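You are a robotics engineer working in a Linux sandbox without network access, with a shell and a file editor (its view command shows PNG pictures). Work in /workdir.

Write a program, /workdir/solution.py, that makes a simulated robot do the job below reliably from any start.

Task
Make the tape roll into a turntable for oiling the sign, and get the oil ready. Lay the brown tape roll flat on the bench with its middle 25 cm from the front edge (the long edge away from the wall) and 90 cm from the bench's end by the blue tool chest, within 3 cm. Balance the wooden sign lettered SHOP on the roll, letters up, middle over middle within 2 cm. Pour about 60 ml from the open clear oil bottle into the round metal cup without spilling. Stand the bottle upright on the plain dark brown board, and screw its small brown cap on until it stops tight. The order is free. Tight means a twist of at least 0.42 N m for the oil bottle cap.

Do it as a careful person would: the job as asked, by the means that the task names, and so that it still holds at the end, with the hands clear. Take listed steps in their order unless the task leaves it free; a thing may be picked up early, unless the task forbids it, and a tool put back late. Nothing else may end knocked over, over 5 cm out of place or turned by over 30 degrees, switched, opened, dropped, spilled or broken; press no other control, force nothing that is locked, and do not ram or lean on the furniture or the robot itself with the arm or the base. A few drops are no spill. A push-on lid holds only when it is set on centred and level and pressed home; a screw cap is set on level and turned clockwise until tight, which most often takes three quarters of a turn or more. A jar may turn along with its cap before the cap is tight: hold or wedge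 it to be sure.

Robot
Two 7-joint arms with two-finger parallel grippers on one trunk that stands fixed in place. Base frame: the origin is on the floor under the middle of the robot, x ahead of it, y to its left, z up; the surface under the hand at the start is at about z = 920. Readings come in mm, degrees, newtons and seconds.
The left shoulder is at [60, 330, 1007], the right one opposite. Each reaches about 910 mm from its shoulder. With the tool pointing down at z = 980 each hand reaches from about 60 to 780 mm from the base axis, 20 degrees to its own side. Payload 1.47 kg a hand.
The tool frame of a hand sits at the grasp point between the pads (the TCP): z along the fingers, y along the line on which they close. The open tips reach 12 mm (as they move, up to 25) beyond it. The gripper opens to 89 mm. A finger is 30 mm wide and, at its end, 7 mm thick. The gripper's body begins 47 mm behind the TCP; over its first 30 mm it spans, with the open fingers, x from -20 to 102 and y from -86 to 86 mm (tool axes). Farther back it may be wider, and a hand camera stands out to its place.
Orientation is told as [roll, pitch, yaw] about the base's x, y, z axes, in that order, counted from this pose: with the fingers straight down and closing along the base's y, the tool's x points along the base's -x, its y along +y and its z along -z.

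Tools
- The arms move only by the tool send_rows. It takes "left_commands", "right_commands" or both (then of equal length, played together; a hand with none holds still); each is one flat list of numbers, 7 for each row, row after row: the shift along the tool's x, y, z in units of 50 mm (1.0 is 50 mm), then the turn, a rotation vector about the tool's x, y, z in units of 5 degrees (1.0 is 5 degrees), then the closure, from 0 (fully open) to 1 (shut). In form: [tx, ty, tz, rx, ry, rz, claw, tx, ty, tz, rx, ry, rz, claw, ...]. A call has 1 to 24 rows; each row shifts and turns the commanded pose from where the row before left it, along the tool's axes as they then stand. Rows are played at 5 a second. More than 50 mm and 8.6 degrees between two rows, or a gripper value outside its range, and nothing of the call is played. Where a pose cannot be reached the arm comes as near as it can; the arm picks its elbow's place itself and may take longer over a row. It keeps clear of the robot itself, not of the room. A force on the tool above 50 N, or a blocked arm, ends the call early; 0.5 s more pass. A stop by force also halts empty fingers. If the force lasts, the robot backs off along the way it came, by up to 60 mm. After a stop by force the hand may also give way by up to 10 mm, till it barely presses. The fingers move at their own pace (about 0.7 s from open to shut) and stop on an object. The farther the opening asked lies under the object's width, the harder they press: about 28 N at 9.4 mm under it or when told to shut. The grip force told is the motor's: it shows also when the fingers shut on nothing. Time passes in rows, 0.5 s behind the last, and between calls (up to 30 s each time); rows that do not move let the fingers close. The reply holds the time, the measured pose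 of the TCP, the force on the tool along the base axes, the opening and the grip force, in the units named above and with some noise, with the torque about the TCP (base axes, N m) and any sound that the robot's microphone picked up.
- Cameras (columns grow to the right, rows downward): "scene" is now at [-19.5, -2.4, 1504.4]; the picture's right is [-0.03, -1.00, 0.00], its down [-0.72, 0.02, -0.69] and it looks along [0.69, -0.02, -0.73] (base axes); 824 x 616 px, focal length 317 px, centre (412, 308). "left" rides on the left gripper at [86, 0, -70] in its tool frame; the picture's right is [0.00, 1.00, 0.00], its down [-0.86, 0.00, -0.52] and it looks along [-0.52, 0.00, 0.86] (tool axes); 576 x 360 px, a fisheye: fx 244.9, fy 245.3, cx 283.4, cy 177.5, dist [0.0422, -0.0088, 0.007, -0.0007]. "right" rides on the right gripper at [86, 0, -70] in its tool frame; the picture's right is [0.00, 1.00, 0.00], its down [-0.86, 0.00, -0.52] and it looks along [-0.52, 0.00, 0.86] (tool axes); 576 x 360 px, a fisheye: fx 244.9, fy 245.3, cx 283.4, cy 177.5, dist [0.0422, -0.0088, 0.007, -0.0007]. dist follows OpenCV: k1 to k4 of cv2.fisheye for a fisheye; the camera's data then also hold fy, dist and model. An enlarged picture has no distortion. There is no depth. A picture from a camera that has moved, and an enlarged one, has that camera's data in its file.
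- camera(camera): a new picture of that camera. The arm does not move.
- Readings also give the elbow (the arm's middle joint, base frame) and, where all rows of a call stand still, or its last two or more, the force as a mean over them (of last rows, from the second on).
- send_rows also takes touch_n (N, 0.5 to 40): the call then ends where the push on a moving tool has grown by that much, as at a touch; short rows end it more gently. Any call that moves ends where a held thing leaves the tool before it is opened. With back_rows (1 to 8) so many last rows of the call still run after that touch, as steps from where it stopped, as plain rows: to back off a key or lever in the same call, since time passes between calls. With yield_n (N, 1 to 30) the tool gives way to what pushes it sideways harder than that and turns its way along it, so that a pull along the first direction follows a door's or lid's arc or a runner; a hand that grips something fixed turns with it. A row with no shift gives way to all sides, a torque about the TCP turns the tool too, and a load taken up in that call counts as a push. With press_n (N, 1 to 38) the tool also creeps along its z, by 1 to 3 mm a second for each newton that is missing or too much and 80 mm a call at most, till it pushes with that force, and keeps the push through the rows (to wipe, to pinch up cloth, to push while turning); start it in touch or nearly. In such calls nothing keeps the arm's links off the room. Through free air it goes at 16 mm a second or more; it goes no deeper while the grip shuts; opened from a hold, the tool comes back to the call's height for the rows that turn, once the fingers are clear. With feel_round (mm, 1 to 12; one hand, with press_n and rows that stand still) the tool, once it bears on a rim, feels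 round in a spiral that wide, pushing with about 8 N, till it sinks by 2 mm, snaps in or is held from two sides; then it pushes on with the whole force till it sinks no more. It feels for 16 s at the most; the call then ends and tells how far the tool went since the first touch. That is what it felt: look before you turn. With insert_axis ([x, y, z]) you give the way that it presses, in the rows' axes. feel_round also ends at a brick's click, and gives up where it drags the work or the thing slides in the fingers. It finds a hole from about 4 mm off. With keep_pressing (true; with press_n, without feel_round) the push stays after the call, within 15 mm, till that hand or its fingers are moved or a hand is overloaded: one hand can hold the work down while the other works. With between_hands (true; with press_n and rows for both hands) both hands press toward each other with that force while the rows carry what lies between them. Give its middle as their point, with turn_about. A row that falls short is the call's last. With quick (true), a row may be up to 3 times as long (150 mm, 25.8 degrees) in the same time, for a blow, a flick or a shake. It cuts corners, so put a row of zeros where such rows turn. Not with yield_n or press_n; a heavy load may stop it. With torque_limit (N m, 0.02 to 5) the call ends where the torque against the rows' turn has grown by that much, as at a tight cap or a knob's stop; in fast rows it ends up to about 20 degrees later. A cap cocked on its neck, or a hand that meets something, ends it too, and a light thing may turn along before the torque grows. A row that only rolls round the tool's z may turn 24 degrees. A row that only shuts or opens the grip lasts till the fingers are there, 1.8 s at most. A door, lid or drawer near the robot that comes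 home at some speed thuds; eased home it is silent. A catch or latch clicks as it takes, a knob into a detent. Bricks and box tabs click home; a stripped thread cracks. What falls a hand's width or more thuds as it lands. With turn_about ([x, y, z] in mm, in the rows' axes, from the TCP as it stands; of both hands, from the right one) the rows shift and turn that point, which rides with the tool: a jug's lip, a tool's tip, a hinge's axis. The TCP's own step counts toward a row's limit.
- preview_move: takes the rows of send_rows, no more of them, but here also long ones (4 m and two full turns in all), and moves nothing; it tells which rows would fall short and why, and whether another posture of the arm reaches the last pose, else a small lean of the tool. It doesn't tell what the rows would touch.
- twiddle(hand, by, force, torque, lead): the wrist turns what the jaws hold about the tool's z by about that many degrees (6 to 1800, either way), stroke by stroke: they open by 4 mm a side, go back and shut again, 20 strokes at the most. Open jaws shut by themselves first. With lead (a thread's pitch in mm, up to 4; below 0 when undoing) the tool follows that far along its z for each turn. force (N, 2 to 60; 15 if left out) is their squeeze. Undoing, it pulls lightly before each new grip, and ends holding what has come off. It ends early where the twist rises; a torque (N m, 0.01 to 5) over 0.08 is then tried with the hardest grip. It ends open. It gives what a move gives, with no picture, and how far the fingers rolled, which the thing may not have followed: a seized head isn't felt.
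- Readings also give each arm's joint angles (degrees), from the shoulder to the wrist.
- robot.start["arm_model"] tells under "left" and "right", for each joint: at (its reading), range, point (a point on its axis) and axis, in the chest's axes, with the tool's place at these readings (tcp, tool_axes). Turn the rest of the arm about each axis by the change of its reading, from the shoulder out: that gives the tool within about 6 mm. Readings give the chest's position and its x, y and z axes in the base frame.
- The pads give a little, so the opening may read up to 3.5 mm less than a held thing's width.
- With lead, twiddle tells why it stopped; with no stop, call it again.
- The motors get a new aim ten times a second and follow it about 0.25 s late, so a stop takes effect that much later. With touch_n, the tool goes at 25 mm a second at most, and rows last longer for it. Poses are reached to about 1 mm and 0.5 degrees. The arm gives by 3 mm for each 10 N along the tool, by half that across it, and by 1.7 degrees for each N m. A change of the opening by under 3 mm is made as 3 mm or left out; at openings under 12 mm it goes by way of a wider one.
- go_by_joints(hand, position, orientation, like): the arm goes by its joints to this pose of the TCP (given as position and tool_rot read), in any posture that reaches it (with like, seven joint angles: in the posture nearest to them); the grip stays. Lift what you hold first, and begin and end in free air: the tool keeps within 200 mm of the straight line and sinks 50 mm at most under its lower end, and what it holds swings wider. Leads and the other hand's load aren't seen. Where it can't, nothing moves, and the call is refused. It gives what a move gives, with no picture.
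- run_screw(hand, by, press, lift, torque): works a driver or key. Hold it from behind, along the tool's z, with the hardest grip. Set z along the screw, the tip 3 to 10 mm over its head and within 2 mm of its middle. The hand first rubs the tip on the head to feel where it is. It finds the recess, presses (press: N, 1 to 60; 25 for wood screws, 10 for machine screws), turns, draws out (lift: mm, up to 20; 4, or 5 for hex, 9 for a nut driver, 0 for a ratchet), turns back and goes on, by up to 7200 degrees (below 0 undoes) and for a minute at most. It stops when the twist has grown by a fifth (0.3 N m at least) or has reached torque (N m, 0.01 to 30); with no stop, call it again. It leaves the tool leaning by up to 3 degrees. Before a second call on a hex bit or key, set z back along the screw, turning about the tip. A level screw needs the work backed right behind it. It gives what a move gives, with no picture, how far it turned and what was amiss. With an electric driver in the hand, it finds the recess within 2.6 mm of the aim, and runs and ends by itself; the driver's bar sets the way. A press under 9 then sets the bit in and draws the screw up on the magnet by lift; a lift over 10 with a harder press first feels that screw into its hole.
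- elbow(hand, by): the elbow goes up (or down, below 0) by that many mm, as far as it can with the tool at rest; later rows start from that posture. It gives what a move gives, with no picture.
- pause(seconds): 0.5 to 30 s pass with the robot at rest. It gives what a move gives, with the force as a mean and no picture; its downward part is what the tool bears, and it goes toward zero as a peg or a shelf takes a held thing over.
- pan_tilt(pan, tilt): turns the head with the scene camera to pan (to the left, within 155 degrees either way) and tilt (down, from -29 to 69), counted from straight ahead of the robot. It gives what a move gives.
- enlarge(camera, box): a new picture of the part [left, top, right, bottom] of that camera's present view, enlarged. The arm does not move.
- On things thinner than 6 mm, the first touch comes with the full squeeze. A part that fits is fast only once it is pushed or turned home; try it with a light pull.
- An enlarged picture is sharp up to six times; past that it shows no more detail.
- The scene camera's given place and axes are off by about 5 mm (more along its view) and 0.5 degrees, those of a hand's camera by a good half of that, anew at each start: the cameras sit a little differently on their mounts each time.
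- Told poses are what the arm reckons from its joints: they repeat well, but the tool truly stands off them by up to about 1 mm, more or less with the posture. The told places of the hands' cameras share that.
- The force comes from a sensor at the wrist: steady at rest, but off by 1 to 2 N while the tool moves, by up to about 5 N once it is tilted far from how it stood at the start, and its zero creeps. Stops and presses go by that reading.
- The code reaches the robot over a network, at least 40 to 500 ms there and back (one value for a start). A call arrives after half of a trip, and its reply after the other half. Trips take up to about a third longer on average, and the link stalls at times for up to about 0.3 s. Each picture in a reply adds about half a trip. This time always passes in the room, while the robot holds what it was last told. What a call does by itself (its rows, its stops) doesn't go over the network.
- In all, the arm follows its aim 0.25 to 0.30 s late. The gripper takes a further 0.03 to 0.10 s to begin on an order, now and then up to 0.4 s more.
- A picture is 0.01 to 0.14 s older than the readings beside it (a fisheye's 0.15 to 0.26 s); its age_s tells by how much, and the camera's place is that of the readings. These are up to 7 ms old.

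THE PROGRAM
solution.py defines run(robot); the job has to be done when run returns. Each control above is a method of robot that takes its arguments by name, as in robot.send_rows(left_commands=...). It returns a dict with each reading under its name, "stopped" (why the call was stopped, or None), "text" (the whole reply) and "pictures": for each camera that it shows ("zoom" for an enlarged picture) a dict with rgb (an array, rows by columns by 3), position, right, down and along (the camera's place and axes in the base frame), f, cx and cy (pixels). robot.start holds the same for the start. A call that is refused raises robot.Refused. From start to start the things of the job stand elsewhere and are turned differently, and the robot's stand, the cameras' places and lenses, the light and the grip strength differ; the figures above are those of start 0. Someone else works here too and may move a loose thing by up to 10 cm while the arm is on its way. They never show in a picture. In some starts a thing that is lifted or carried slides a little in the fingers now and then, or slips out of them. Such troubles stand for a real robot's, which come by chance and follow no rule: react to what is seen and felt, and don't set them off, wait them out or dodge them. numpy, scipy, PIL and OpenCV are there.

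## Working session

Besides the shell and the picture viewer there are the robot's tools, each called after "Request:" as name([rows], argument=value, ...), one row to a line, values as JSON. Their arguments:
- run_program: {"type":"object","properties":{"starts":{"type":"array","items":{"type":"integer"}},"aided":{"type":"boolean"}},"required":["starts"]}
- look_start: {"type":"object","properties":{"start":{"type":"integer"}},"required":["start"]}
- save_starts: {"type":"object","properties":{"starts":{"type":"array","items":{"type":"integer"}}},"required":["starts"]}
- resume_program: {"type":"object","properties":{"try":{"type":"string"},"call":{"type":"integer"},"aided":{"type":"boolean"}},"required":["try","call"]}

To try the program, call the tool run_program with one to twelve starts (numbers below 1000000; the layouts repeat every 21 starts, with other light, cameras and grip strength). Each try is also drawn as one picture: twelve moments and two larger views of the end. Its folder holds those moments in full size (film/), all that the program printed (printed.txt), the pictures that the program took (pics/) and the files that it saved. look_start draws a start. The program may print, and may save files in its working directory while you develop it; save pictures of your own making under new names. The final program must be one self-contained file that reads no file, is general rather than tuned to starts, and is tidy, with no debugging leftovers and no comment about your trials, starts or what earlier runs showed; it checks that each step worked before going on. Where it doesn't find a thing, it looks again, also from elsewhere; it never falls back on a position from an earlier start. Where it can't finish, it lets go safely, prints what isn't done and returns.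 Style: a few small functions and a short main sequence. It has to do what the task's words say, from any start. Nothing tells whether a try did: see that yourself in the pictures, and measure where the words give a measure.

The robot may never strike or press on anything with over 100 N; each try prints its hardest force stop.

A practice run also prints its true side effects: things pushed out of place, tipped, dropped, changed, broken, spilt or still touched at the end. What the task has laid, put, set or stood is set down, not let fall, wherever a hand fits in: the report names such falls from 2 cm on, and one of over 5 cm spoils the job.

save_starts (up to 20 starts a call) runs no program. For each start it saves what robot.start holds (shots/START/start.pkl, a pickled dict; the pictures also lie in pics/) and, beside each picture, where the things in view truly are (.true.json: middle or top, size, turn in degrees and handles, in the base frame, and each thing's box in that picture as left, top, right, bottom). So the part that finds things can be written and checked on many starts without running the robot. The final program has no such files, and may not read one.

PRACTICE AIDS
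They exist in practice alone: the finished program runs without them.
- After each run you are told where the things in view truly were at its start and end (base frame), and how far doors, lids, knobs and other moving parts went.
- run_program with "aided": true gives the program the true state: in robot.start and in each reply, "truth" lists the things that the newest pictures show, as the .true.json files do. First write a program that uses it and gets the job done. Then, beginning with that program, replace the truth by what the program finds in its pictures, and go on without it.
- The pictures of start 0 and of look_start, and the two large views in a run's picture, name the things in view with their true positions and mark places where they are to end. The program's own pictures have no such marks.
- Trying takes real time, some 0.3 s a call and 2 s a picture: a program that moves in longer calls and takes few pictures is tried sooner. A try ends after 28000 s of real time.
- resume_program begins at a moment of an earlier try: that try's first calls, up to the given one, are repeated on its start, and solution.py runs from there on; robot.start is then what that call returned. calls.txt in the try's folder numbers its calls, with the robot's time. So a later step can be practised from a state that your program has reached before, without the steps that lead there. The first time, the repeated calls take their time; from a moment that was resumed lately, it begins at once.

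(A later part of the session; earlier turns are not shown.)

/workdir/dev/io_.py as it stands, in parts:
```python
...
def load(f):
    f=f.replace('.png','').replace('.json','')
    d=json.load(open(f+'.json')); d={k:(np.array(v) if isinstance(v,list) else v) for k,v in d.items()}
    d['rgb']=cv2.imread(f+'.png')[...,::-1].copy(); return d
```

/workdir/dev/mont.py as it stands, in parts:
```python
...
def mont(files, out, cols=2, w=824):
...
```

```bash
cd /workdir; ls; ls dev runs; cat dev/base.py; cat dev/aided.py
```

```text
dev
pics
runs
shots
solution.py
start0
dev:
aided.py
aik.py
base.py
io_.py
mont.py
nom.py
rect.py
t1.py
vol.py

runs:
004_start0
005_start3
006_start3
007_start3
008_start3
009_start0
009_start1
009_start11
009_start12
009_start16
009_start2
009_start5
009_start9
import numpy as np, cv2, pickle
from scipy.spatial.transform import Rotation as Rot
DOWN = np.diag([-1.0, 1.0, -1.0])
def rot_of(rpy): return Rot.from_euler('xyz', rpy, degrees=True).as_matrix() @ DOWN
def rpy_of(R): return Rot.from_matrix(R @ DOWN).as_euler('xyz', degrees=True)
def pose(r, h): return np.array(r[h+'_position'], float), rot_of(r[h+'_tool_rot'])
def rows_to(p, R, p1, R1, claw, step=45, turn=8, n=None):
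    rv = Rot.from_matrix(R.T @ R1).as_rotvec(degrees=True)
    n = n or int(max(1, np.ceil(np.linalg.norm(p1-p)/step), np.ceil(np.linalg.norm(rv)/turn)))
    d = (np.array(p1)-p)/n; out=[]
    dR = Rot.from_rotvec(rv/n, degrees=True).as_matrix()
    for i in range(n):
        out += [*(R.T@d/50), *(rv/n/5), claw]; R = R@dR
    return [float(v) for v in out]
def project(pic, P):
    d = np.atleast_2d(P)-pic['position']
    x,y,z = d@pic['right'], d@pic['down'], d@pic['along']
    if pic.get('model')=='fisheye':
        r=np.hypot(x,y)+1e-9; t=np.arctan2(r,z); k=pic['dist']
        td=t*(1+k[0]*t**2+k[1]*t**4+k[2]*t**6+k[3]*t**8)
        return np.stack([pic['cx']+pic['f']*td*x/r, pic['cy']+pic['fy']*td*y/r],-1)
    return np.stack([pic['cx']+pic['f']*x/z, pic['cy']+pic['f']*y/z],-1)
def rays(pic, uv):
    uv = np.atleast_2d(np.asarray(uv,float))
    x = (uv[:,0]-pic['cx'])/pic['f']; y=(uv[:,1]-pic['cy'])/pic.get('fy',pic['f']); z=np.ones_like(x)
    if pic.get('model')=='fisheye':
        td=np.hypot(x,y)+1e-9; t=td.copy(); k=pic['dist']
        for _ in range(8): t=td/(1+k[0]*t**2+k[1]*t**4+k[2]*t**6+k[3]*t**8)
        x,y,z = x*np.sin(t)/td, y*np.sin(t)/td, np.cos(t)
    d = np.outer(x,pic['right'])+np.outer(y,pic['down'])+np.outer(z,pic['along'])
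    return d/np.linalg.norm(d,axis=1,keepdims=True)
def on_plane(pic, uv, z):
    d=rays(pic,uv); return pic['position']+d*((z-pic['position'][2])/d[:,2])[:,None]
def ortho(pic, c, half, z, res=1.0):
    xs=np.arange(half[0],-half[0]-1e-6,-res)+c[0]; ys=np.arange(half[1],-half[1]-1e-6,-res)+c[1]
    X,Y=np.meshgrid(xs,ys,indexing='ij')
    uv=project(pic,np.stack([X.ravel(),Y.ravel(),np.full(X.size,z)],1)).astype(np.float32).reshape(*X.shape,2)
    return cv2.remap(pic['rgb'],uv[...,0],uv[...,1],cv2.INTER_LINEAR)
def side(az, pitch=0, roll=0):
    a,p = np.radians([az,pitch])
    z=np.array([np.cos(p)*np.cos(a),np.cos(p)*np.sin(a),-np.sin(p)]); x=np.array([np.sin(p)*np.cos(a),np.sin(p)*np.sin(a),np.cos(p)])
    return Rot.from_rotvec(roll*np.array([np.cos(a),np.sin(a),0]),degrees=True).as_matrix()@np.stack([x,np.cross(z,x),z],1)
class Kin:
    def __init__(s, start, hand):
        m=start['arm_model'][hand]; o=np.array(start['chest position'])
        s.at=np.array(m['at']); s.rng=np.array(m['range']); s.pt=np.array(m['point'])+o; s.ax=np.array(m['axis']); s.ax/=np.linalg.norm(s.ax,axis=1,keepdims=True)
        s.tcp=np.array(m['tcp'])+o; s.R=Rot.from_matrix(np.array(m['tool_axes']).T).as_matrix()
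    def fk(s,q):
        R=np.eye(3); t=np.zeros(3); P=[];A=[]
        Rs=Rot.from_rotvec(s.ax*(q-s.at)[:,None],degrees=True).as_matrix()
        for i in range(7):
            P.append(R@s.pt[i]+t); A.append(R@s.ax[i])
            t=t+R@(s.pt[i]-Rs[i]@s.pt[i]); R=R@Rs[i]
        return R@s.tcp+t, R@s.R, np.array(P), np.array(A)
    def ik(s,p,R,q,it=60):
        q=np.array(q,float)
        for _ in range(it):
            p0,R0,P,A=s.fk(q)
            e=np.r_[(p-p0)/300, Rot.from_matrix(R@R0.T).as_rotvec()]
            if np.linalg.norm(e)<1e-3: return q
            J=np.vstack([np.cross(A,p0-P).T/300,A.T])
            dq=np.degrees(J.T@np.linalg.solve(J@J.T+1e-3*np.eye(6),e))
            q=np.clip(q+dq*min(1,20/np.abs(dq).max()),s.rng[:,0]+3,s.rng[:,1]-3)
        return None
def lean(az, pitch):
    return Rot.from_euler('yz',[-(90-pitch),az],degrees=True).as_matrix()@DOWN
class H:
    def __init__(s,robot): s.robot=robot; s.r=robot.start; s.claw={'left':0,'right':0}; s.truth={}; s.upd(robot.start)
    def upd(s,r):
        if 'left_position' in r: s.r=r
        for t in r.get('truth',[]): s.truth[t['name']]=t
        return r
    def move(s,h,p=None,R=None,claw=None,step=45,turn=8,n=None,**kw):
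        p0,R0=pose(s.r,h)
        if claw is not None: s.claw[h]=claw
        rows=rows_to(p0,R0,p0 if p is None else np.array(p,float),R0 if R is None else R,s.claw[h],step,turn,n)
        for i in range(0,len(rows),168):
            r=s.upd(s.robot.send_rows(**{h+'_commands':rows[i:i+168]},**kw))
            if r['stopped']: print('STOPPED',r['stopped']); break
        s.show(h); return r
    def show(s,h):
        r=s.r; print(h,r['time'],*[r.get(h+'_'+k) for k in('position','tool_rot','ft_force','mean force','torque','finger_gap','grip_force','joint angles')], [l for l in r['text'].split('\n') if not l.startswith(('left_','right_','time','chest','head','left joints','right joints'))])
    def zoom(s,P,half=70,cam='scene'):
        if not hasattr(s,'sc') or cam!='scene': pic=s.upd(s.robot.camera(camera=cam))['pictures'][cam]
        else: pic=s.sc
        if cam=='scene': s.sc=pic
        u,v=project(pic,np.array(P,float))[0]; Hh,W=pic['rgb'].shape[:2]
        u=np.clip(u,half,W-half); v=np.clip(v,half*.75,Hh-half*.75)
        return s.upd(s.robot.enlarge(camera=cam,box=[int(u-half),int(v-half*.75),int(u+half),int(v+half*.75)]))['pictures']['zoom']
    def cam(s,c): return s.upd(s.robot.camera(camera=c))['pictures'][c]
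    def at(s,n): return np.array(s.truth[n]['centre'])
def rows_through(p,R,poses,claw):
    out=[]
    for p1,R1 in poses:
        out+=rows_to(p,R,p1,R1,claw); p,R=p1,R1
    return out
def rolled(R,tilt,pitch):
    a=np.radians(pitch); rho=np.arccos((np.cos(np.radians(tilt))-np.sin(a)**2)/np.cos(a)**2)
    return R@Rot.from_rotvec([0,0,-rho]).as_matrix()
from collections import namedtuple
BENCH=920.
UP=np.array([0,0,1.])
SH={'left':np.array([60,330,0.]),'right':np.array([60,-330,0.])}
NAMES={'tape':'tape roll','sign':'engraved shop sign','bottle':'finishing oil bottle','cup':'oil cup','board':'walnut blank','cap':'oil bottle cap'}
def unit(az): return np.array([np.cos(np.radians(az)),np.sin(np.radians(az)),0])
def polar(hand,p):
    d=(p-SH[hand])[:2]; return np.linalg.norm(d), np.degrees(np.arctan2(d[1],d[0]))
class Log:
    def __init__(s,robot): s.robot=robot; s.start=robot.start; s.truth={}; s.n=0; s.busy=[]; s.data=[]; s.rel={}; s.tag=''; s.note(robot.start,'start',{})
    def note(s,r,name,kw):
        for t in r.get('truth',[]):
            o=s.truth.get(t['name']); s.truth[t['name']]=t
            if not o or t['name'] not in NAMES.values(): continue
            if t['name'] not in s.busy:
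                s.rel.pop(t['name'],None)
                if np.linalg.norm(np.subtract(o['centre'],t['centre']))>2.5: print('   MOVED',t['name'],o['centre'],'->',t['centre'],t.get('yaw'),t.get('tilt'),'call',s.n,r.get('time'),r.get('left_position'),r.get('right_position'))
            elif 'left_position' in r and t['name']==s.busy[0]:
                h='left' if 'finishing' in t['name'] else 'right'; p,R=pose(r,h); rel=R.T@(t['centre']-p)
                if t['name'] in s.rel and np.linalg.norm(rel-s.rel[t['name']])>2.5: print('   SLID',t['name'],np.round(s.rel[t['name']]),np.round(rel),t['centre'],t['yaw'],t['tilt'],'call',s.n,r['time'],r[h+'_finger_gap'],r[h+'_grip_force'],r[h+'_ft_force'])
                s.rel[t['name']]=rel
        extra=[l for l in r['text'].split('\n') if not l.startswith(('left_','right_','time','chest','head','left joints','right joints','the enl','stops so','taken')) and 'as much as was asked' not in l and 'times; it has' not in l]
        if extra and name!='preview_move': print('   ',s.n,name,extra)
        if name in('camera','enlarge'):
            s.data.append(dict(call=s.n,cam=kw['camera'],zoom=name=='enlarge',tag=s.tag,truth={k:s.truth.get(v) for k,v in NAMES.items()},bench=s.truth.get('bench wing top'),last=s.last))
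            pickle.dump(s.data,open('data.pkl','wb'))
        if 'left_position' in r: s.last={k:v for k,v in r.items() if k.startswith(('left_','right_','time'))}
    def __getattr__(s,name):
        def f(**kw):
            s.n+=1; r=getattr(s.robot,name)(**kw); s.note(r,name,kw); return r
        return f
class Arm:
    def __init__(s,robot,hand): s.robot,s.hand,s.claw,s.r=robot,hand,0.,robot.start
    def get(s,k): return np.array(s.r[s.hand+'_'+k],float)
    @property
    def p(s): return s.get('position')
    @property
    def R(s): return rot_of(s.get('tool_rot'))
    def follow(s,poses,step=40,turn=8,**kw):
        rows=[];p,R=s.p,s.R
        for p1,R1 in poses: rows+=rows_to(p,R,p1,R1,s.claw,step,turn); p,R=p1,R1
        for i in range(0,len(rows),168):
            s.r=s.robot.send_rows(**{s.hand+'_commands':rows[i:i+168]},**kw)
            if s.r['stopped']: return False
        return True
    def go(s,p,R=None,**kw): return s.follow([(np.array(p,float),s.R if R is None else R)],**kw)
    def grip(s,gap): s.claw=1-gap/89; s.go(s.p)
    def jump(s,p,R,like): s.r=s.robot.go_by_joints(hand=s.hand,position=[float(v) for v in p],orientation=[float(v) for v in rpy_of(R)],like=[float(v) for v in like])
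    def rest(s,t=.5): s.r=s.robot.pause(seconds=t)
    def show(s,tag,thing=None):
        t=s.robot.truth.get(NAMES.get(thing))
        print(tag,s.robot.n,s.r['time'],*[str(s.r.get(s.hand+'_'+k)).replace(', ',' ') for k in('position','tool_rot','ft_force','torque','finger_gap','grip_force')],np.round(s.get('joint angles')).astype(int),'elb',int(s.get('elbow')[2]),(t['centre'],t['yaw'],t['tilt']) if t else '')
    def look(s,P=None,half=90,tag=''):
        s.robot.tag=tag
        pic=s.robot.camera(camera=s.hand)['pictures'][s.hand]
        if P is not None: zoom(s.robot,s.hand,pic,P,half)
def zoom(robot,cam,pic,P,half,tag=None):
    robot.tag=tag or robot.tag
    u,v=project(pic,np.array(P,float))[0]; Hh,W=pic['rgb'].shape[:2]
    u=np.clip(u,half,W-half); v=np.clip(v,half*.75,Hh-half*.75)
    return robot.enlarge(camera=cam,box=[int(u-half),int(v-half*.75),int(u+half),int(v+half*.75)])['pictures']['zoom']
def at(robot,n):
    t=robot.truth[NAMES[n]]; return np.array([*t['centre'][:2],BENCH])
def side_az(p,others):
    d,rad=polar('left',p); pref=np.interp(d,[300,500,650,800,850],[105,75,60,42,35]); span=np.interp(d,[500,850],[30,5])
    def score(dl):
        f=unit(rad-dl); return min(min(np.linalg.norm((p-k*f-o)[:2])-r for o,r in others for k in (110,145)),50)-.3*abs(dl-pref)
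    return rad-max(np.arange(pref-span,pref+span+1,2.5),key=score)
def like_side(p): return [-polar('left',p)[1]-25,0,0,120,60,70,60]
def like_top(p,yaw):
    rad=polar('right',p)[1]; return [rad,0,0,90,0,90,(rad-yaw)%360-180]
def kept(tilt):
    z=np.arange(2.25,168,.5); r=np.interp(z,(2,96,149,168),(30,30,13,13)); t=np.radians(tilt)
    c=np.clip((13-(168-z)/np.tan(t))/r,-1,1)
    return (r*r*(np.arccos(c)-c*np.sqrt(1-c*c))).sum()*.5/1000
def run(robot):
    robot=Log(robot); L,Rt=Arm(robot,'left'),Arm(robot,'right')
    PARK_R=np.array([300,-560,1230.]); PARK_L=np.array([420,520,1230.])
    Rt.jump(PARK_R,lean(-100,90),like_top(PARK_R,-100))
    L.jump([520,560,1230],lean(110,90),[-26,10,0,70,0,100,-96]); L.look(tag='corner')
    L.jump(PARK_L,lean(-70,30),like_side(PARK_L))
    robot.pan_tilt(pan=0,tilt=48); sc=robot.camera(camera='scene')['pictures']['scene']
    k=sc['f']/320; zoom(robot,'scene',sc,[480,230,960],150*k,'surveyL'); zoom(robot,'scene',sc,[480,-250,960],150*k,'surveyR')
    zoom(robot,'scene',sc,at(robot,'bottle')+84*UP,68*k,'level0'); zoom(robot,'scene',sc,at(robot,'cup')+30*UP,68*k,'cup0')
    top=robot.truth['bench wing top']['top']; goal=np.array([top[0]-235,top[1]-270,BENCH])
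    def others(): return [(at(robot,n),r) for n,r in (('cup',52),('tape',36),('cap',10),('board',60))]
    def take_bottle():
        b=at(robot,'bottle'); az=side_az(b,others()); f=unit(az)
        p=b-110*f+290*UP; L.jump(p,lean(az,60),like_side(b)); L.look(b+84*UP,110,'bottle look'); L.show('look','bottle')
        for _ in range(3):
            b=at(robot,'bottle'); az=side_az(b,others()); f=unit(az)
            L.go(b-75*f+205*UP,lean(az,65)); L.look(tag='bottle near')
            if np.linalg.norm(at(robot,'bottle')-b)<3: break
        L.go(b-75*f+130*UP,lean(az,30),step=20); L.look(tag='bottle front'); zoom(robot,'scene',sc,b+84*UP,90*k,'bottle front scene'); b=at(robot,'bottle'); L.go(b-30*f+90*UP,lean(az,30),touch_n=3); L.go(b-8*f+78*UP,lean(az,30),touch_n=3)
        L.grip(0); L.look(tag='held0'); L.show('grasp','bottle'); robot.busy=[NAMES['bottle']]
        return L.R.T@(b-L.p), L.R.T@UP
    def stand(p,foot,h):
        az=side_az(p,[o for o in others() if np.linalg.norm((o[0]-p)[:2])>5]); R=lean(az,30)
        L.go(p*[1,1,0]+(BENCH+75)*UP-R@foot,R,step=25,turn=5); L.show('over','bottle')
        if h: zoom(robot,'scene',sc,p,100*k,'board under'); L.look(tag='board under left'); p=at(robot,'board')+18*UP
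        L.go(p+14*UP-R@foot,R,step=15); L.go(p-6*UP-R@foot,R,step=3,touch_n=2); L.show('stood','bottle')
        return az
    foot,axis=take_bottle(); L.rest(1); w0=L.get('mean force')[2]
    L.go(L.p+15*UP,step=10); L.rest(1); w=w0-L.get('mean force')[2]; L.show('lift','bottle')
    V=(w-.39)/.009; print('weight',w,'V',V)
    L.go(L.p+60*UP,step=20)
    c=at(robot,'cup'); d,rad=polar('left',c); R=lean(rad-np.interp(d,[300,500,650],[90,70,55]),30)
    def tilted(t):
        a=np.radians(t); T=R@Rot.from_rotvec([0,0,np.arccos((np.cos(a)-.25)/.75)]).as_matrix()
        m=c+UP*max(115,168*np.cos(a)+31*np.sin(a)+np.interp(t,[35,55],[78,55]))-10*(T@axis)*[1,1,0]
        return m-T@(foot+168*axis),T
    L.go(*tilted(0),step=25,turn=5); L.look(tag='at cup'); zoom(robot,'scene',sc,c+60*UP,100*k,'at cup scene'); L.show('at cup','bottle'); c=at(robot,'cup')
    ts=np.arange(70,95,.1); t0=ts[np.argmin([abs(kept(t)-V) for t in ts])]; rng=np.random.default_rng(int(robot.start['left_position'][0]*10)); over=rng.uniform(6,12); hold=rng.uniform(.3,1.3)*6*(8/over)**2
    L.follow([tilted(t) for t in np.linspace(0,t0-3,20)[1:]]); L.show('ready','bottle'); zoom(robot,'scene',sc,c+60*UP,100*k,'ready scene'); c=at(robot,'cup')
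    L.follow([tilted(t) for t in np.linspace(t0-3,t0+over,5)[1:]]); L.show('tilted','bottle'); t1=L.r['time']
    L.rest(max(.5,hold)); print('POUR',t0,over,hold,t1,L.r['time'],round(np.degrees(np.arccos((L.R@axis)[2])),2),robot.truth[NAMES['bottle']]['tilt'])
    L.follow([tilted(t) for t in np.linspace(t0+over,0,20)[1:]]); L.look(tag='held1'); L.show('upright','bottle')
    # capping spot
    obst=[(at(robot,n),r) for n,r in (('cup',52),('tape',36),('cap',75),('board',80),('sign',90))]
    spots=[np.array([x,y,BENCH]) for x in range(int(top[0])-485+70,580,10) for y in range(-150,160,10)]
    spots=[s for s in spots if polar('right',s)[0]<570]
    spot=max(spots,key=lambda s:min(min(np.linalg.norm(s-o)-r for o,r in obst),70)-.1*np.linalg.norm(s[:2]-(430,0)))
    az=stand(spot,foot,0); L.grip(89); robot.busy=[]
    L.go(L.p-20*unit(az)+12*UP,step=15); L.go(spot-110*unit(az)+290*UP,lean(az,60),step=25); L.look(spot+84*UP,110,'bottle look')
    zoom(robot,'scene',sc,at(robot,'bottle')+84*UP,68*k,'level1'); zoom(robot,'scene',sc,c+30*UP,68*k,'cup1')
    def pick(n,yaw,gap,z):
        p=at(robot,n); h=p+300*UP-unit(yaw)*0
        d,rad=polar('right',p); h-=unit(rad)*max(0,d-520)
        Rt.jump(h,lean(yaw,90),like_top(h,yaw)); Rt.grip(gap); Rt.look(tag=n+' high')
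        for _ in range(3):
            p=at(robot,n); d,rad=polar('right',p)
            Rt.go(p+(z+60)*UP-unit(rad)*max(0,d-670),lean(yaw,90)); Rt.look(tag=n+' near')
            if np.linalg.norm(at(robot,n)-p)<3: break
        Rt.go(p+(z+25)*UP,lean(yaw,90),step=20); Rt.go(p+z*UP,lean(yaw,90),touch_n=3,step=5); Rt.grip(0); robot.busy=[NAMES[n]]; Rt.show('grip '+n,n)
        Rt.go(Rt.p+15*UP,step=10); Rt.show('lift '+n,n)
    cap=at(robot,'cap'); b=at(robot,'bottle')
    yaw=max(np.arange(-190,-20,10.),key=lambda y:min(min(np.linalg.norm((cap+np.array([a*unit(y)+k*unit(y+90) for a,k in ((-90,0),(0,70),(0,-70))])-b)[:,:2],axis=1)),110)-.05*abs(y+90))
    pick('cap',yaw,55,26.5)
    Rt.go(Rt.p*[1,1,0]+UP*1140,step=25); Rt.show('cap up','cap')
    b=at(robot,'bottle'); f=unit(az)
    L.go(b-75*f+130*UP,lean(az,30),step=25); L.go(b-30*f+90*UP,lean(az,30),touch_n=3); L.go(b-8*f+78*UP,lean(az,30),touch_n=3); L.grip(0); foot=L.R.T@(b-L.p)
    yaw=polar('right',b)[1]-90
    Rt.go(b+220*UP,lean(yaw,90),step=25); Rt.look(b+180*UP,90,'neck'); b=at(robot,'bottle'); Rt.show('over neck','cap')
    Rt.go(b+200*UP,lean(yaw,90),step=10); Rt.go(b+170*UP,lean(yaw,90),step=2,touch_n=4); Rt.show('on neck','cap')
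    robot.busy=[]
    for i in range(1):
        Rt.r=robot.twiddle(hand='right',by=720,force=20,torque=.55,lead=3); Rt.claw=1-Rt.get('finger_gap')/89; Rt.look(tag='capped'); Rt.show('twiddled','cap'); L.r=Rt.r; L.show('holder','bottle')
        if 'tight' in Rt.r['text'] or 'twist' in Rt.r['text']: break
    Rt.grip(60); Rt.go(Rt.p+50*UP,step=25); zoom(robot,'scene',sc,b+120*UP,68*k,'capped scene')
    Rt.jump(PARK_R,lean(-100,90),like_top(PARK_R,-100))
    robot.busy=[NAMES['bottle'],NAMES['cap']]; L.go(L.p+75*UP,step=20)
    az=stand(at(robot,'board')+18*UP,foot,18); L.grip(89); robot.busy=[]
    L.go(L.p-20*unit(az),step=15); L.go(L.p+150*UP-40*unit(az),step=25); L.jump(PARK_L,lean(-70,30),like_side(PARK_L))
    def put(n,p,yaw,z):
        Rt.go(Rt.p*[1,1,0]+UP*(p[2]+z+30)-unit(0)*10,step=20); Rt.go(p+UP*(z+30),lean(yaw,90),step=25); Rt.look(tag=n+' over'); Rt.show('over '+n,n)
        Rt.go(p+UP*(z-6),lean(yaw,90),step=3,touch_n=2); Rt.grip(89); robot.busy=[]; Rt.go(Rt.p+60*UP,step=20); Rt.look(tag=n+' put'); Rt.show('put '+n,n)
    t=at(robot,'tape'); ty=-180 if abs(t[0]-at(robot,'sign')[0])<130 else -90
    pick('tape',ty,89,28); put('tape',goal,-180,28)
    pick('sign',-90,89,21); put('sign',at(robot,'tape')+35*UP,-90,21)
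    Rt.go(Rt.p*[1,1,0]+1200*UP-[80,80,0]); Rt.jump(PARK_R,lean(-100,90),like_top(PARK_R,-100))
    zoom(robot,'scene',sc,[600,-50,920],120*k,'end')
```

```bash
cd /workdir; cat dev/io_.py dev/mont.py; nproc; free -g; ls runs/009_start1 runs/009_start1/pics | head -130
```

```text
import json, cv2, numpy as np
def load(f):
    f=f.replace('.png','').replace('.json','')
    d=json.load(open(f+'.json')); d={k:(np.array(v) if isinstance(v,list) else v) for k,v in d.items()}
    d['rgb']=cv2.imread(f+'.png')[...,::-1].copy(); return d
import sys, cv2, numpy as np
def mont(files, out, cols=2, w=824):
    ims=[]
    for f in files:
        im = cv2.imread(f) if isinstance(f,str) else f
        im = cv2.resize(im,(w,int(round(im.shape[0]*w/im.shape[1]))),interpolation=cv2.INTER_AREA)
        if isinstance(f,str): cv2.putText(im,f.split('/')[-1],(4,14),0,0.45,(0,255,255),1)
        ims.append(im)
    rows=[]
    for i in range(0,len(ims),cols):
        g=ims[i:i+cols]; h=max(x.shape[0] for x in g)
        g=[np.pad(x,((0,h-x.shape[0]),(0,0),(0,0))) for x in g]
        while len(g)<cols: g.append(np.zeros_like(g[0]))
        rows.append(np.hstack(g))
    cv2.imwrite(out,np.vstack(rows))
if __name__=='__main__':
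    mont(sys.argv[4:], sys.argv[1], int(sys.argv[2]), int(sys.argv[3]))
2
               total        used        free      shared  buff/cache   available
Mem:               3           0           3           0           0           3
Swap:              0           0           0
runs/009_start1:
calls.txt
data.pkl
film
film.png
pics
printed.txt
solution.py

runs/009_start1/pics:
000_left.json
000_left.png
000_right.json
000_right.png
000_scene.json
000_scene.png
004_left.json
004_left.png
008_scene.json
008_scene.png
009_zoom.json
009_zoom.png
010_zoom.json
010_zoom.png
011_zoom.json
011_zoom.png
012_zoom.json
012_zoom.png
014_left.json
014_left.png
015_zoom.json
015_zoom.png
017_left.json
017_left.png
020_left.json
020_left.png
021_zoom.json
021_zoom.png
026_left.json
026_left.png
033_left.json
033_left.png
035_zoom.json
035_zoom.png
037_zoom.json
037_zoom.png
043_left.json
043_left.png
052_left.json
052_left.png
053_zoom.json
053_zoom.png
054_zoom.json
054_zoom.png
055_zoom.json
055_zoom.png
058_right.json
058_right.png
061_right.json
061_right.png
075_right.json
075_right.png
076_zoom.json
076_zoom.png
081_right.json
081_right.png
084_zoom.json
084_zoom.png
089_zoom.json
089_zoom.png
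090_left.json
090_left.png
101_right.json
101_right.png
103_right.json
103_right.png
111_right.json
111_right.png
116_right.json
116_right.png
119_right.json
119_right.png
121_right.json
121_right.png
129_right.json
129_right.png
134_right.json
134_right.png
137_zoom.json
137_zoom.png
```

```bash
cd /workdir; for s in 1 2 5 9 11 12 16; do echo == $s; grep -E "MOVED|SLID|POUR|weight" runs/009_start$s/printed.txt | cut -c1-230 | head -22; done
```

```text
== 1
weight 4.95 V 506.66666666666674
POUR 70.0 11.215398571704615 3.441352504957634 39.7 43.7 81.03 81
   SLID finishing oil bottle [-6.  1.  5.] [-9.  1.  6.] [471.0, 414.0, 1082.0] -153.0 0 call 34 48.1 61.1 27.4 [-0.3, -0.3, -1.2]
   MOVED oil bottle cap [538.0, -70.0, 1087.0] -> [538.0, -70.0, 1084.0] 11.0 0 call 65 115.0 [535.9, -63.3, 997.9] [539.3, -69.9, 1102.6]
== 2
weight 2.17 V 197.77777777777777
   SLID finishing oil bottle [-9. -0.  3.] [-7. -0.  6.] [393.0, 226.0, 1078.0] 123.0 1 call 27 37.9 59.1 26.9 [0.0, -0.2, -1.8]
POUR 80.79999999999939 8.084780912013258 5.976773342179552 45.2 52.0 88.71 88
   SLID finishing oil bottle [-7. -1.  5.] [-1.  0.  8.] [525.0, -89.0, 1070.0] 99.0 4 call 36 60.6 59.1 25.8 [0.0, 0.2, -1.5]
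   SLID finishing oil bottle [-1. -0.  8.] [-2. -0. 12.] [522.0, -93.0, 1004.0] 99.0 0 call 39 65.4 88.8 0.0 [0.0, 0.2, 0.4]
   SLID oil bottle cap [-0. -0. 19.] [ 0. -0. 15.] [522.0, -93.0, 1125.0] -89.0 1 call 60 95.2 32.7 27.7 [-0.3, 0.0, 0.1]
   MOVED oil bottle cap [521.0, -93.0, 1087.0] -> [521.0, -93.0, 1084.0] 3.0 0 call 65 125.8 [526.4, -85.9, 998.4] [520.6, -93.3, 1098.0]
   SLID engraved shop sign [-1.  0. 11.] [ 0.  7. 78.] [627.0, -367.0, 929.0] -92.0 0 call 106 185.2 4.3 3.2 [0.4, 0.2, 0.3]
   MOVED tape roll [534.0, -88.0, 937.0] -> [477.0, -65.0, 937.0] 97.0 0 call 107 188.3 [420.0, 520.0, 1230.1] [534.0, -88.8, 1005.7]
   SLID engraved shop sign [ 0.  7. 78.] [-279.   91.   77.] [627.0, -367.0, 929.0] -92.0 0 call 107 188.3 0.0 20.2 [0.3, -0.1, -0.1]
   SLID engraved shop sign [-279.   91.   77.] [-280.   93.   41.] [627.0, -367.0, 929.0] -92.0 0 call 109 191.8 0.0 21.1 [0.1, -0.1, 0.3]
   MOVED tape roll [477.0, -65.0, 937.0] -> [454.0, -61.0, 937.0] 91.0 0 call 110 193.4 [419.9, 520.1, 1230.1] [534.0, -87.0, 970.2]
== 5
weight 2.13 V 193.33333333333331
POUR 81.09999999999937 9.8192557609591 5.165684224204844 39.9 45.8 90.95 91
   MOVED oil bottle cap [465.0, 29.0, 1087.0] -> [465.0, 28.0, 1084.0] 45.0 0 call 65 115.2 [468.2, 37.1, 998.0] [465.1, 29.1, 1103.0]
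   SLID engraved shop sign [ 1. -0. 11.] [-55.  -8.  58.] [463.0, -249.0, 949.0] -85.0 12 call 107 172.6 0.0 22.0 [0.0, -0.2, 0.2]
   SLID engraved shop sign [-55.  -8.  58.] [-66. -11.  51.] [463.0, -249.0, 949.0] -85.0 12 call 109 174.7 0.0 22.6 [-0.6, 0.0, 0.6]
== 9
weight 4.970000000000001 V 508.888888888889
POUR 70.0 6.533238793018331 4.7179075426441806 38.1 43.4 76.15 76
   SLID finishing oil bottle [-8. -0.  4.] [-5. -0.  5.] [409.0, 333.0, 1078.0] 140.0 3 call 34 47.9 59.2 25.4 [0.5, 0.9, -1.3]
   SLID finishing oil bottle [-5.  0.  5.] [-6.  1.  9.] [405.0, 77.0, 1004.0] 104.0 0 call 39 55.4 88.8 0.0 [-0.1, 0.6, 0.7]
   SLID oil bottle cap [ 0.  0. 19.] [-0. -0. 27.] [405.0, 77.0, 1114.0] -14.0 0 call 60 84.2 33.2 27.8 [-0.1, 0.5, -0.3]
   MOVED oil bottle cap [405.0, 77.0, 1087.0] -> [405.0, 76.0, 1084.0] 75.0 1 call 65 113.5 [409.3, 83.7, 998.4] [404.9, 77.2, 1110.0]
   SLID tape roll [-0. -0. 11.] [-1.  3. 40.] [585.0, -142.0, 937.0] 97.0 0 call 93 150.3 47.6 4.1 [-1.6, -0.2, 7.7]
== 11
weight 1.7599999999999998 V 152.2222222222222
POUR 84.0999999999992 6.757886865493554 7.087108683654927 36.6 44.3 90.81 91
   MOVED oil bottle cap [545.0, -40.0, 1087.0] -> [545.0, -40.0, 1084.0] -9.0 0 call 65 115.3 [546.3, -31.9, 998.2] [544.5, -39.7, 1101.6]
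   SLID finishing oil bottle [50. -0. 40.] [49. -3. 44.] [672.0, 126.0, 1008.0] 90.0 6 call 72 124.9 38.4 27.5 [-0.8, 0.3, -0.7]
   MOVED walnut blank [674.0, 131.0, 929.0] -> [743.0, 171.0, 929.0] -82.0 0 call 72 124.9 [672.4, 139.5, 1072.9] [300.1, -559.8, 1230.3]
   SLID finishing oil bottle [49. -3. 44.] [44. -3. 47.] [735.0, 149.0, 1007.0] 89.0 14 call 75 127.5 39.9 27.6 [-1.1, 0.2, 5.0]
   MOVED walnut blank [743.0, 171.0, 929.0] -> [800.0, 186.0, 929.0] -77.0 0 call 75 127.5 [736.6, 171.5, 1067.6] [299.6, -560.1, 1230.3]
   SLID finishing oil bottle [44. -2. 47.] [ 38. -15.  65.] [729.0, 130.0, 1004.0] 89.0 0 call 77 129.7 88.4 0.0 [0.1, 0.1, 0.1]
== 12
weight 2.0 V 178.88888888888889
POUR 82.09999999999931 6.267494966900912 11.859671424408033 42.4 55.0 88.44 88
   MOVED oil bottle cap [434.0, 80.0, 1086.0] -> [433.0, 78.0, 1084.0] 111.0 0 call 65 130.8 [437.5, 88.0, 997.8] [433.9, 80.3, 1102.0]
   SLID engraved shop sign [ 0. -1. 12.] [-3.  1. 30.] [534.0, -143.0, 971.0] -89.0 11 call 110 197.1 88.8 0.0 [0.5, -0.2, -0.3]
== 16
weight 1.8 V 156.66666666666669
POUR 83.79999999999922 11.989983768168397 1.4365132129225038 54.3 56.7 96.35 96
```

View /workdir/start0/pics/000_scene.png

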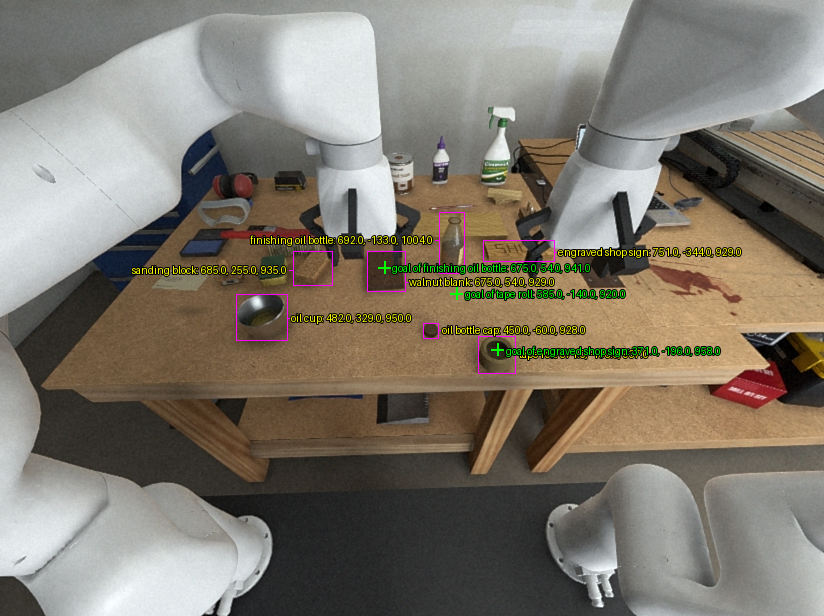

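```bash
cd /workdir; cat > dev/ds.py <<'E'
import pickle, glob, os, sys, numpy as np
sys.path.insert(0,'/workdir/dev')
from io_ import load
def dataset(run):
    data=pickle.load(open(run+'/data.pkl','rb'))
    files=sorted(f for f in glob.glob(run+'/pics/*.png') if not os.path.basename(f).startswith('000'))
    for d,f in zip(data,files): d['file']=f; d['run']=run
    return data
RUNS=sorted(r for r in glob.glob('/workdir/runs/009_*'))
ALL=[d for r in RUNS for d in dataset(r) if 'file' in d]
def sel(tag=None,cam=None,zoom=None):
    return [d for d in ALL if (tag is None or d['tag']==tag) and (cam is None or d['cam']==cam) and (zoom is None or d['zoom']==zoom)]
E
python -c "
import sys; sys.path.insert(0,'dev')
from ds import *; from mont import mont
fs=[d['file'] for d in sel('corner','scene',False)]
print(fs)
mont(fs,'/tmp/m.png',2,700)
print([ (d['tag'],d['cam'],d['zoom']) for d in dataset(RUNS[1])])
print(dataset(RUNS[1])[0])
"
```

```text
['/workdir/runs/009_start0/pics/008_scene.png', '/workdir/runs/009_start1/pics/008_scene.png', '/workdir/runs/009_start11/pics/007_scene.png', '/workdir/runs/009_start12/pics/008_scene.png', '/workdir/runs/009_start16/pics/008_scene.png', '/workdir/runs/009_start2/pics/008_scene.png', '/workdir/runs/009_start5/pics/008_scene.png', '/workdir/runs/009_start9/pics/008_scene.png']
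[('corner', 'left', False), ('corner', 'scene', False), ('surveyL', 'scene', True), ('surveyR', 'scene', True), ('level0', 'scene', True), ('cup0', 'scene', True), ('bottle look', 'left', False), ('bottle look', 'left', True), ('bottle near', 'left', False), ('bottle front', 'left', False), ('bottle front scene', 'scene', True), ('held0', 'left', False), ('at cup', 'left', False), ('at cup scene', 'scene', True), ('ready scene', 'scene', True), ('held1', 'left', False), ('bottle look', 'left', False), ('bottle look', 'left', True), ('level1', 'scene', True), ('cup1', 'scene', True), ('cap high', 'right', False), ('cap near', 'right', False), ('neck', 'right', False), ('neck', 'right', True), ('capped', 'right', False), ('capped scene', 'scene', True), ('board under', 'scene', True), ('board under left', 'left', False), ('tape high', 'right', False), ('tape near', 'right', False), ('tape over', 'right', False), ('tape put', 'right', False), ('sign high', 'right', False), ('sign near', 'right', False), ('sign over', 'right', False), ('sign put', 'right', False), ('end', 'scene', True)]
{'call': 3, 'cam': 'left', 'zoom': False, 'tag': 'corner', 'truth': {'tape': {'name': 'tape roll', 'centre': [380.0, -229.0, 937.0], 'size': [72.0, 72.0, 35.0], 'yaw': 2.0, 'tilt': 0, 'foot_top_z': [920.0, 955.0]}, 'sign': {'name': 'engraved shop sign', 'centre': [596.0, -304.0, 929.0], 'size': [190.0, 75.0, 18.0], 'yaw': -90.0, 'tilt': 0, 'foot_top_z': [920.0, 938.0]}, 'bottle': {'name': 'finishing oil bottle', 'centre': [412.0, -115.0, 1004.0], 'size': [62.0, 62.0, 168.0], 'yaw': 153.0, 'tilt': 0, 'foot_top_z': [920.0, 1088.0]}, 'cup': {'name': 'oil cup', 'centre': [470.0, 414.0, 950.0], 'size': [104.0, 101.0, 60.0], 'yaw': 22.0, 'tilt': 0, 'foot_top_z': [920.0, 980.0]}, 'board': {'name':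 'walnut blank', 'centre': [599.0, 80.0, 929.0], 'size': [150.0, 100.0, 18.0], 'yaw': -68.0, 'tilt': 0, 'foot_top_z': [920.0, 938.0]}, 'cap': {'name': 'oil bottle cap', 'centre': [400.0, -10.0, 928.0], 'size': [34.0, 34.0, 16.0], 'yaw': -90.0, 'tilt': 0, 'foot_top_z': [920.0, 936.0]}}, 'bench': {'name': 'bench wing top', 'top': [770.0, 180.0, 920.0], 'size': [1200.0, 900.0], 'yaw': -90.0}, 'last': {'time': 5.0, 'left_position': [519.4, 560.6, 1230.2], 'left_tool_rot': [0.1, 0.3, 110.1], 'left_ft_force': [0.0, 0.1, 0.2], 'left_torque': [-0.01, -0.01, -0.02], 'left_finger_gap': 88.9, 'left_grip_force': 0.1, 'left_joint angles': [-26.5, 24.5, -0.7, 38.3, 0.7, 117.3, -96.7], 'left_elbow': [210.9, 405.9, 1251.9], 'right_position': [300.2, -559.8, 1229.9], 'right_tool_rot': [0.1, 0.2, -99.8], 'right_ft_force': [0.0, 0.1, 0.2], 'right_torque': [-0.01, 0.0, 0.01], 'right_finger_gap': 88.9, 'right_grip_force': 0.1, 'right_joint angles': [-40.7, -19.4, -2.3, 92.0, -0.5, 107.3, -123.2], 'right_elbow': [23.2, -299.9, 1301.0]}, 'file': '/workdir/runs/009_start1/pics/004_left.png', 'run': '/workdir/runs/009_start1'}
```

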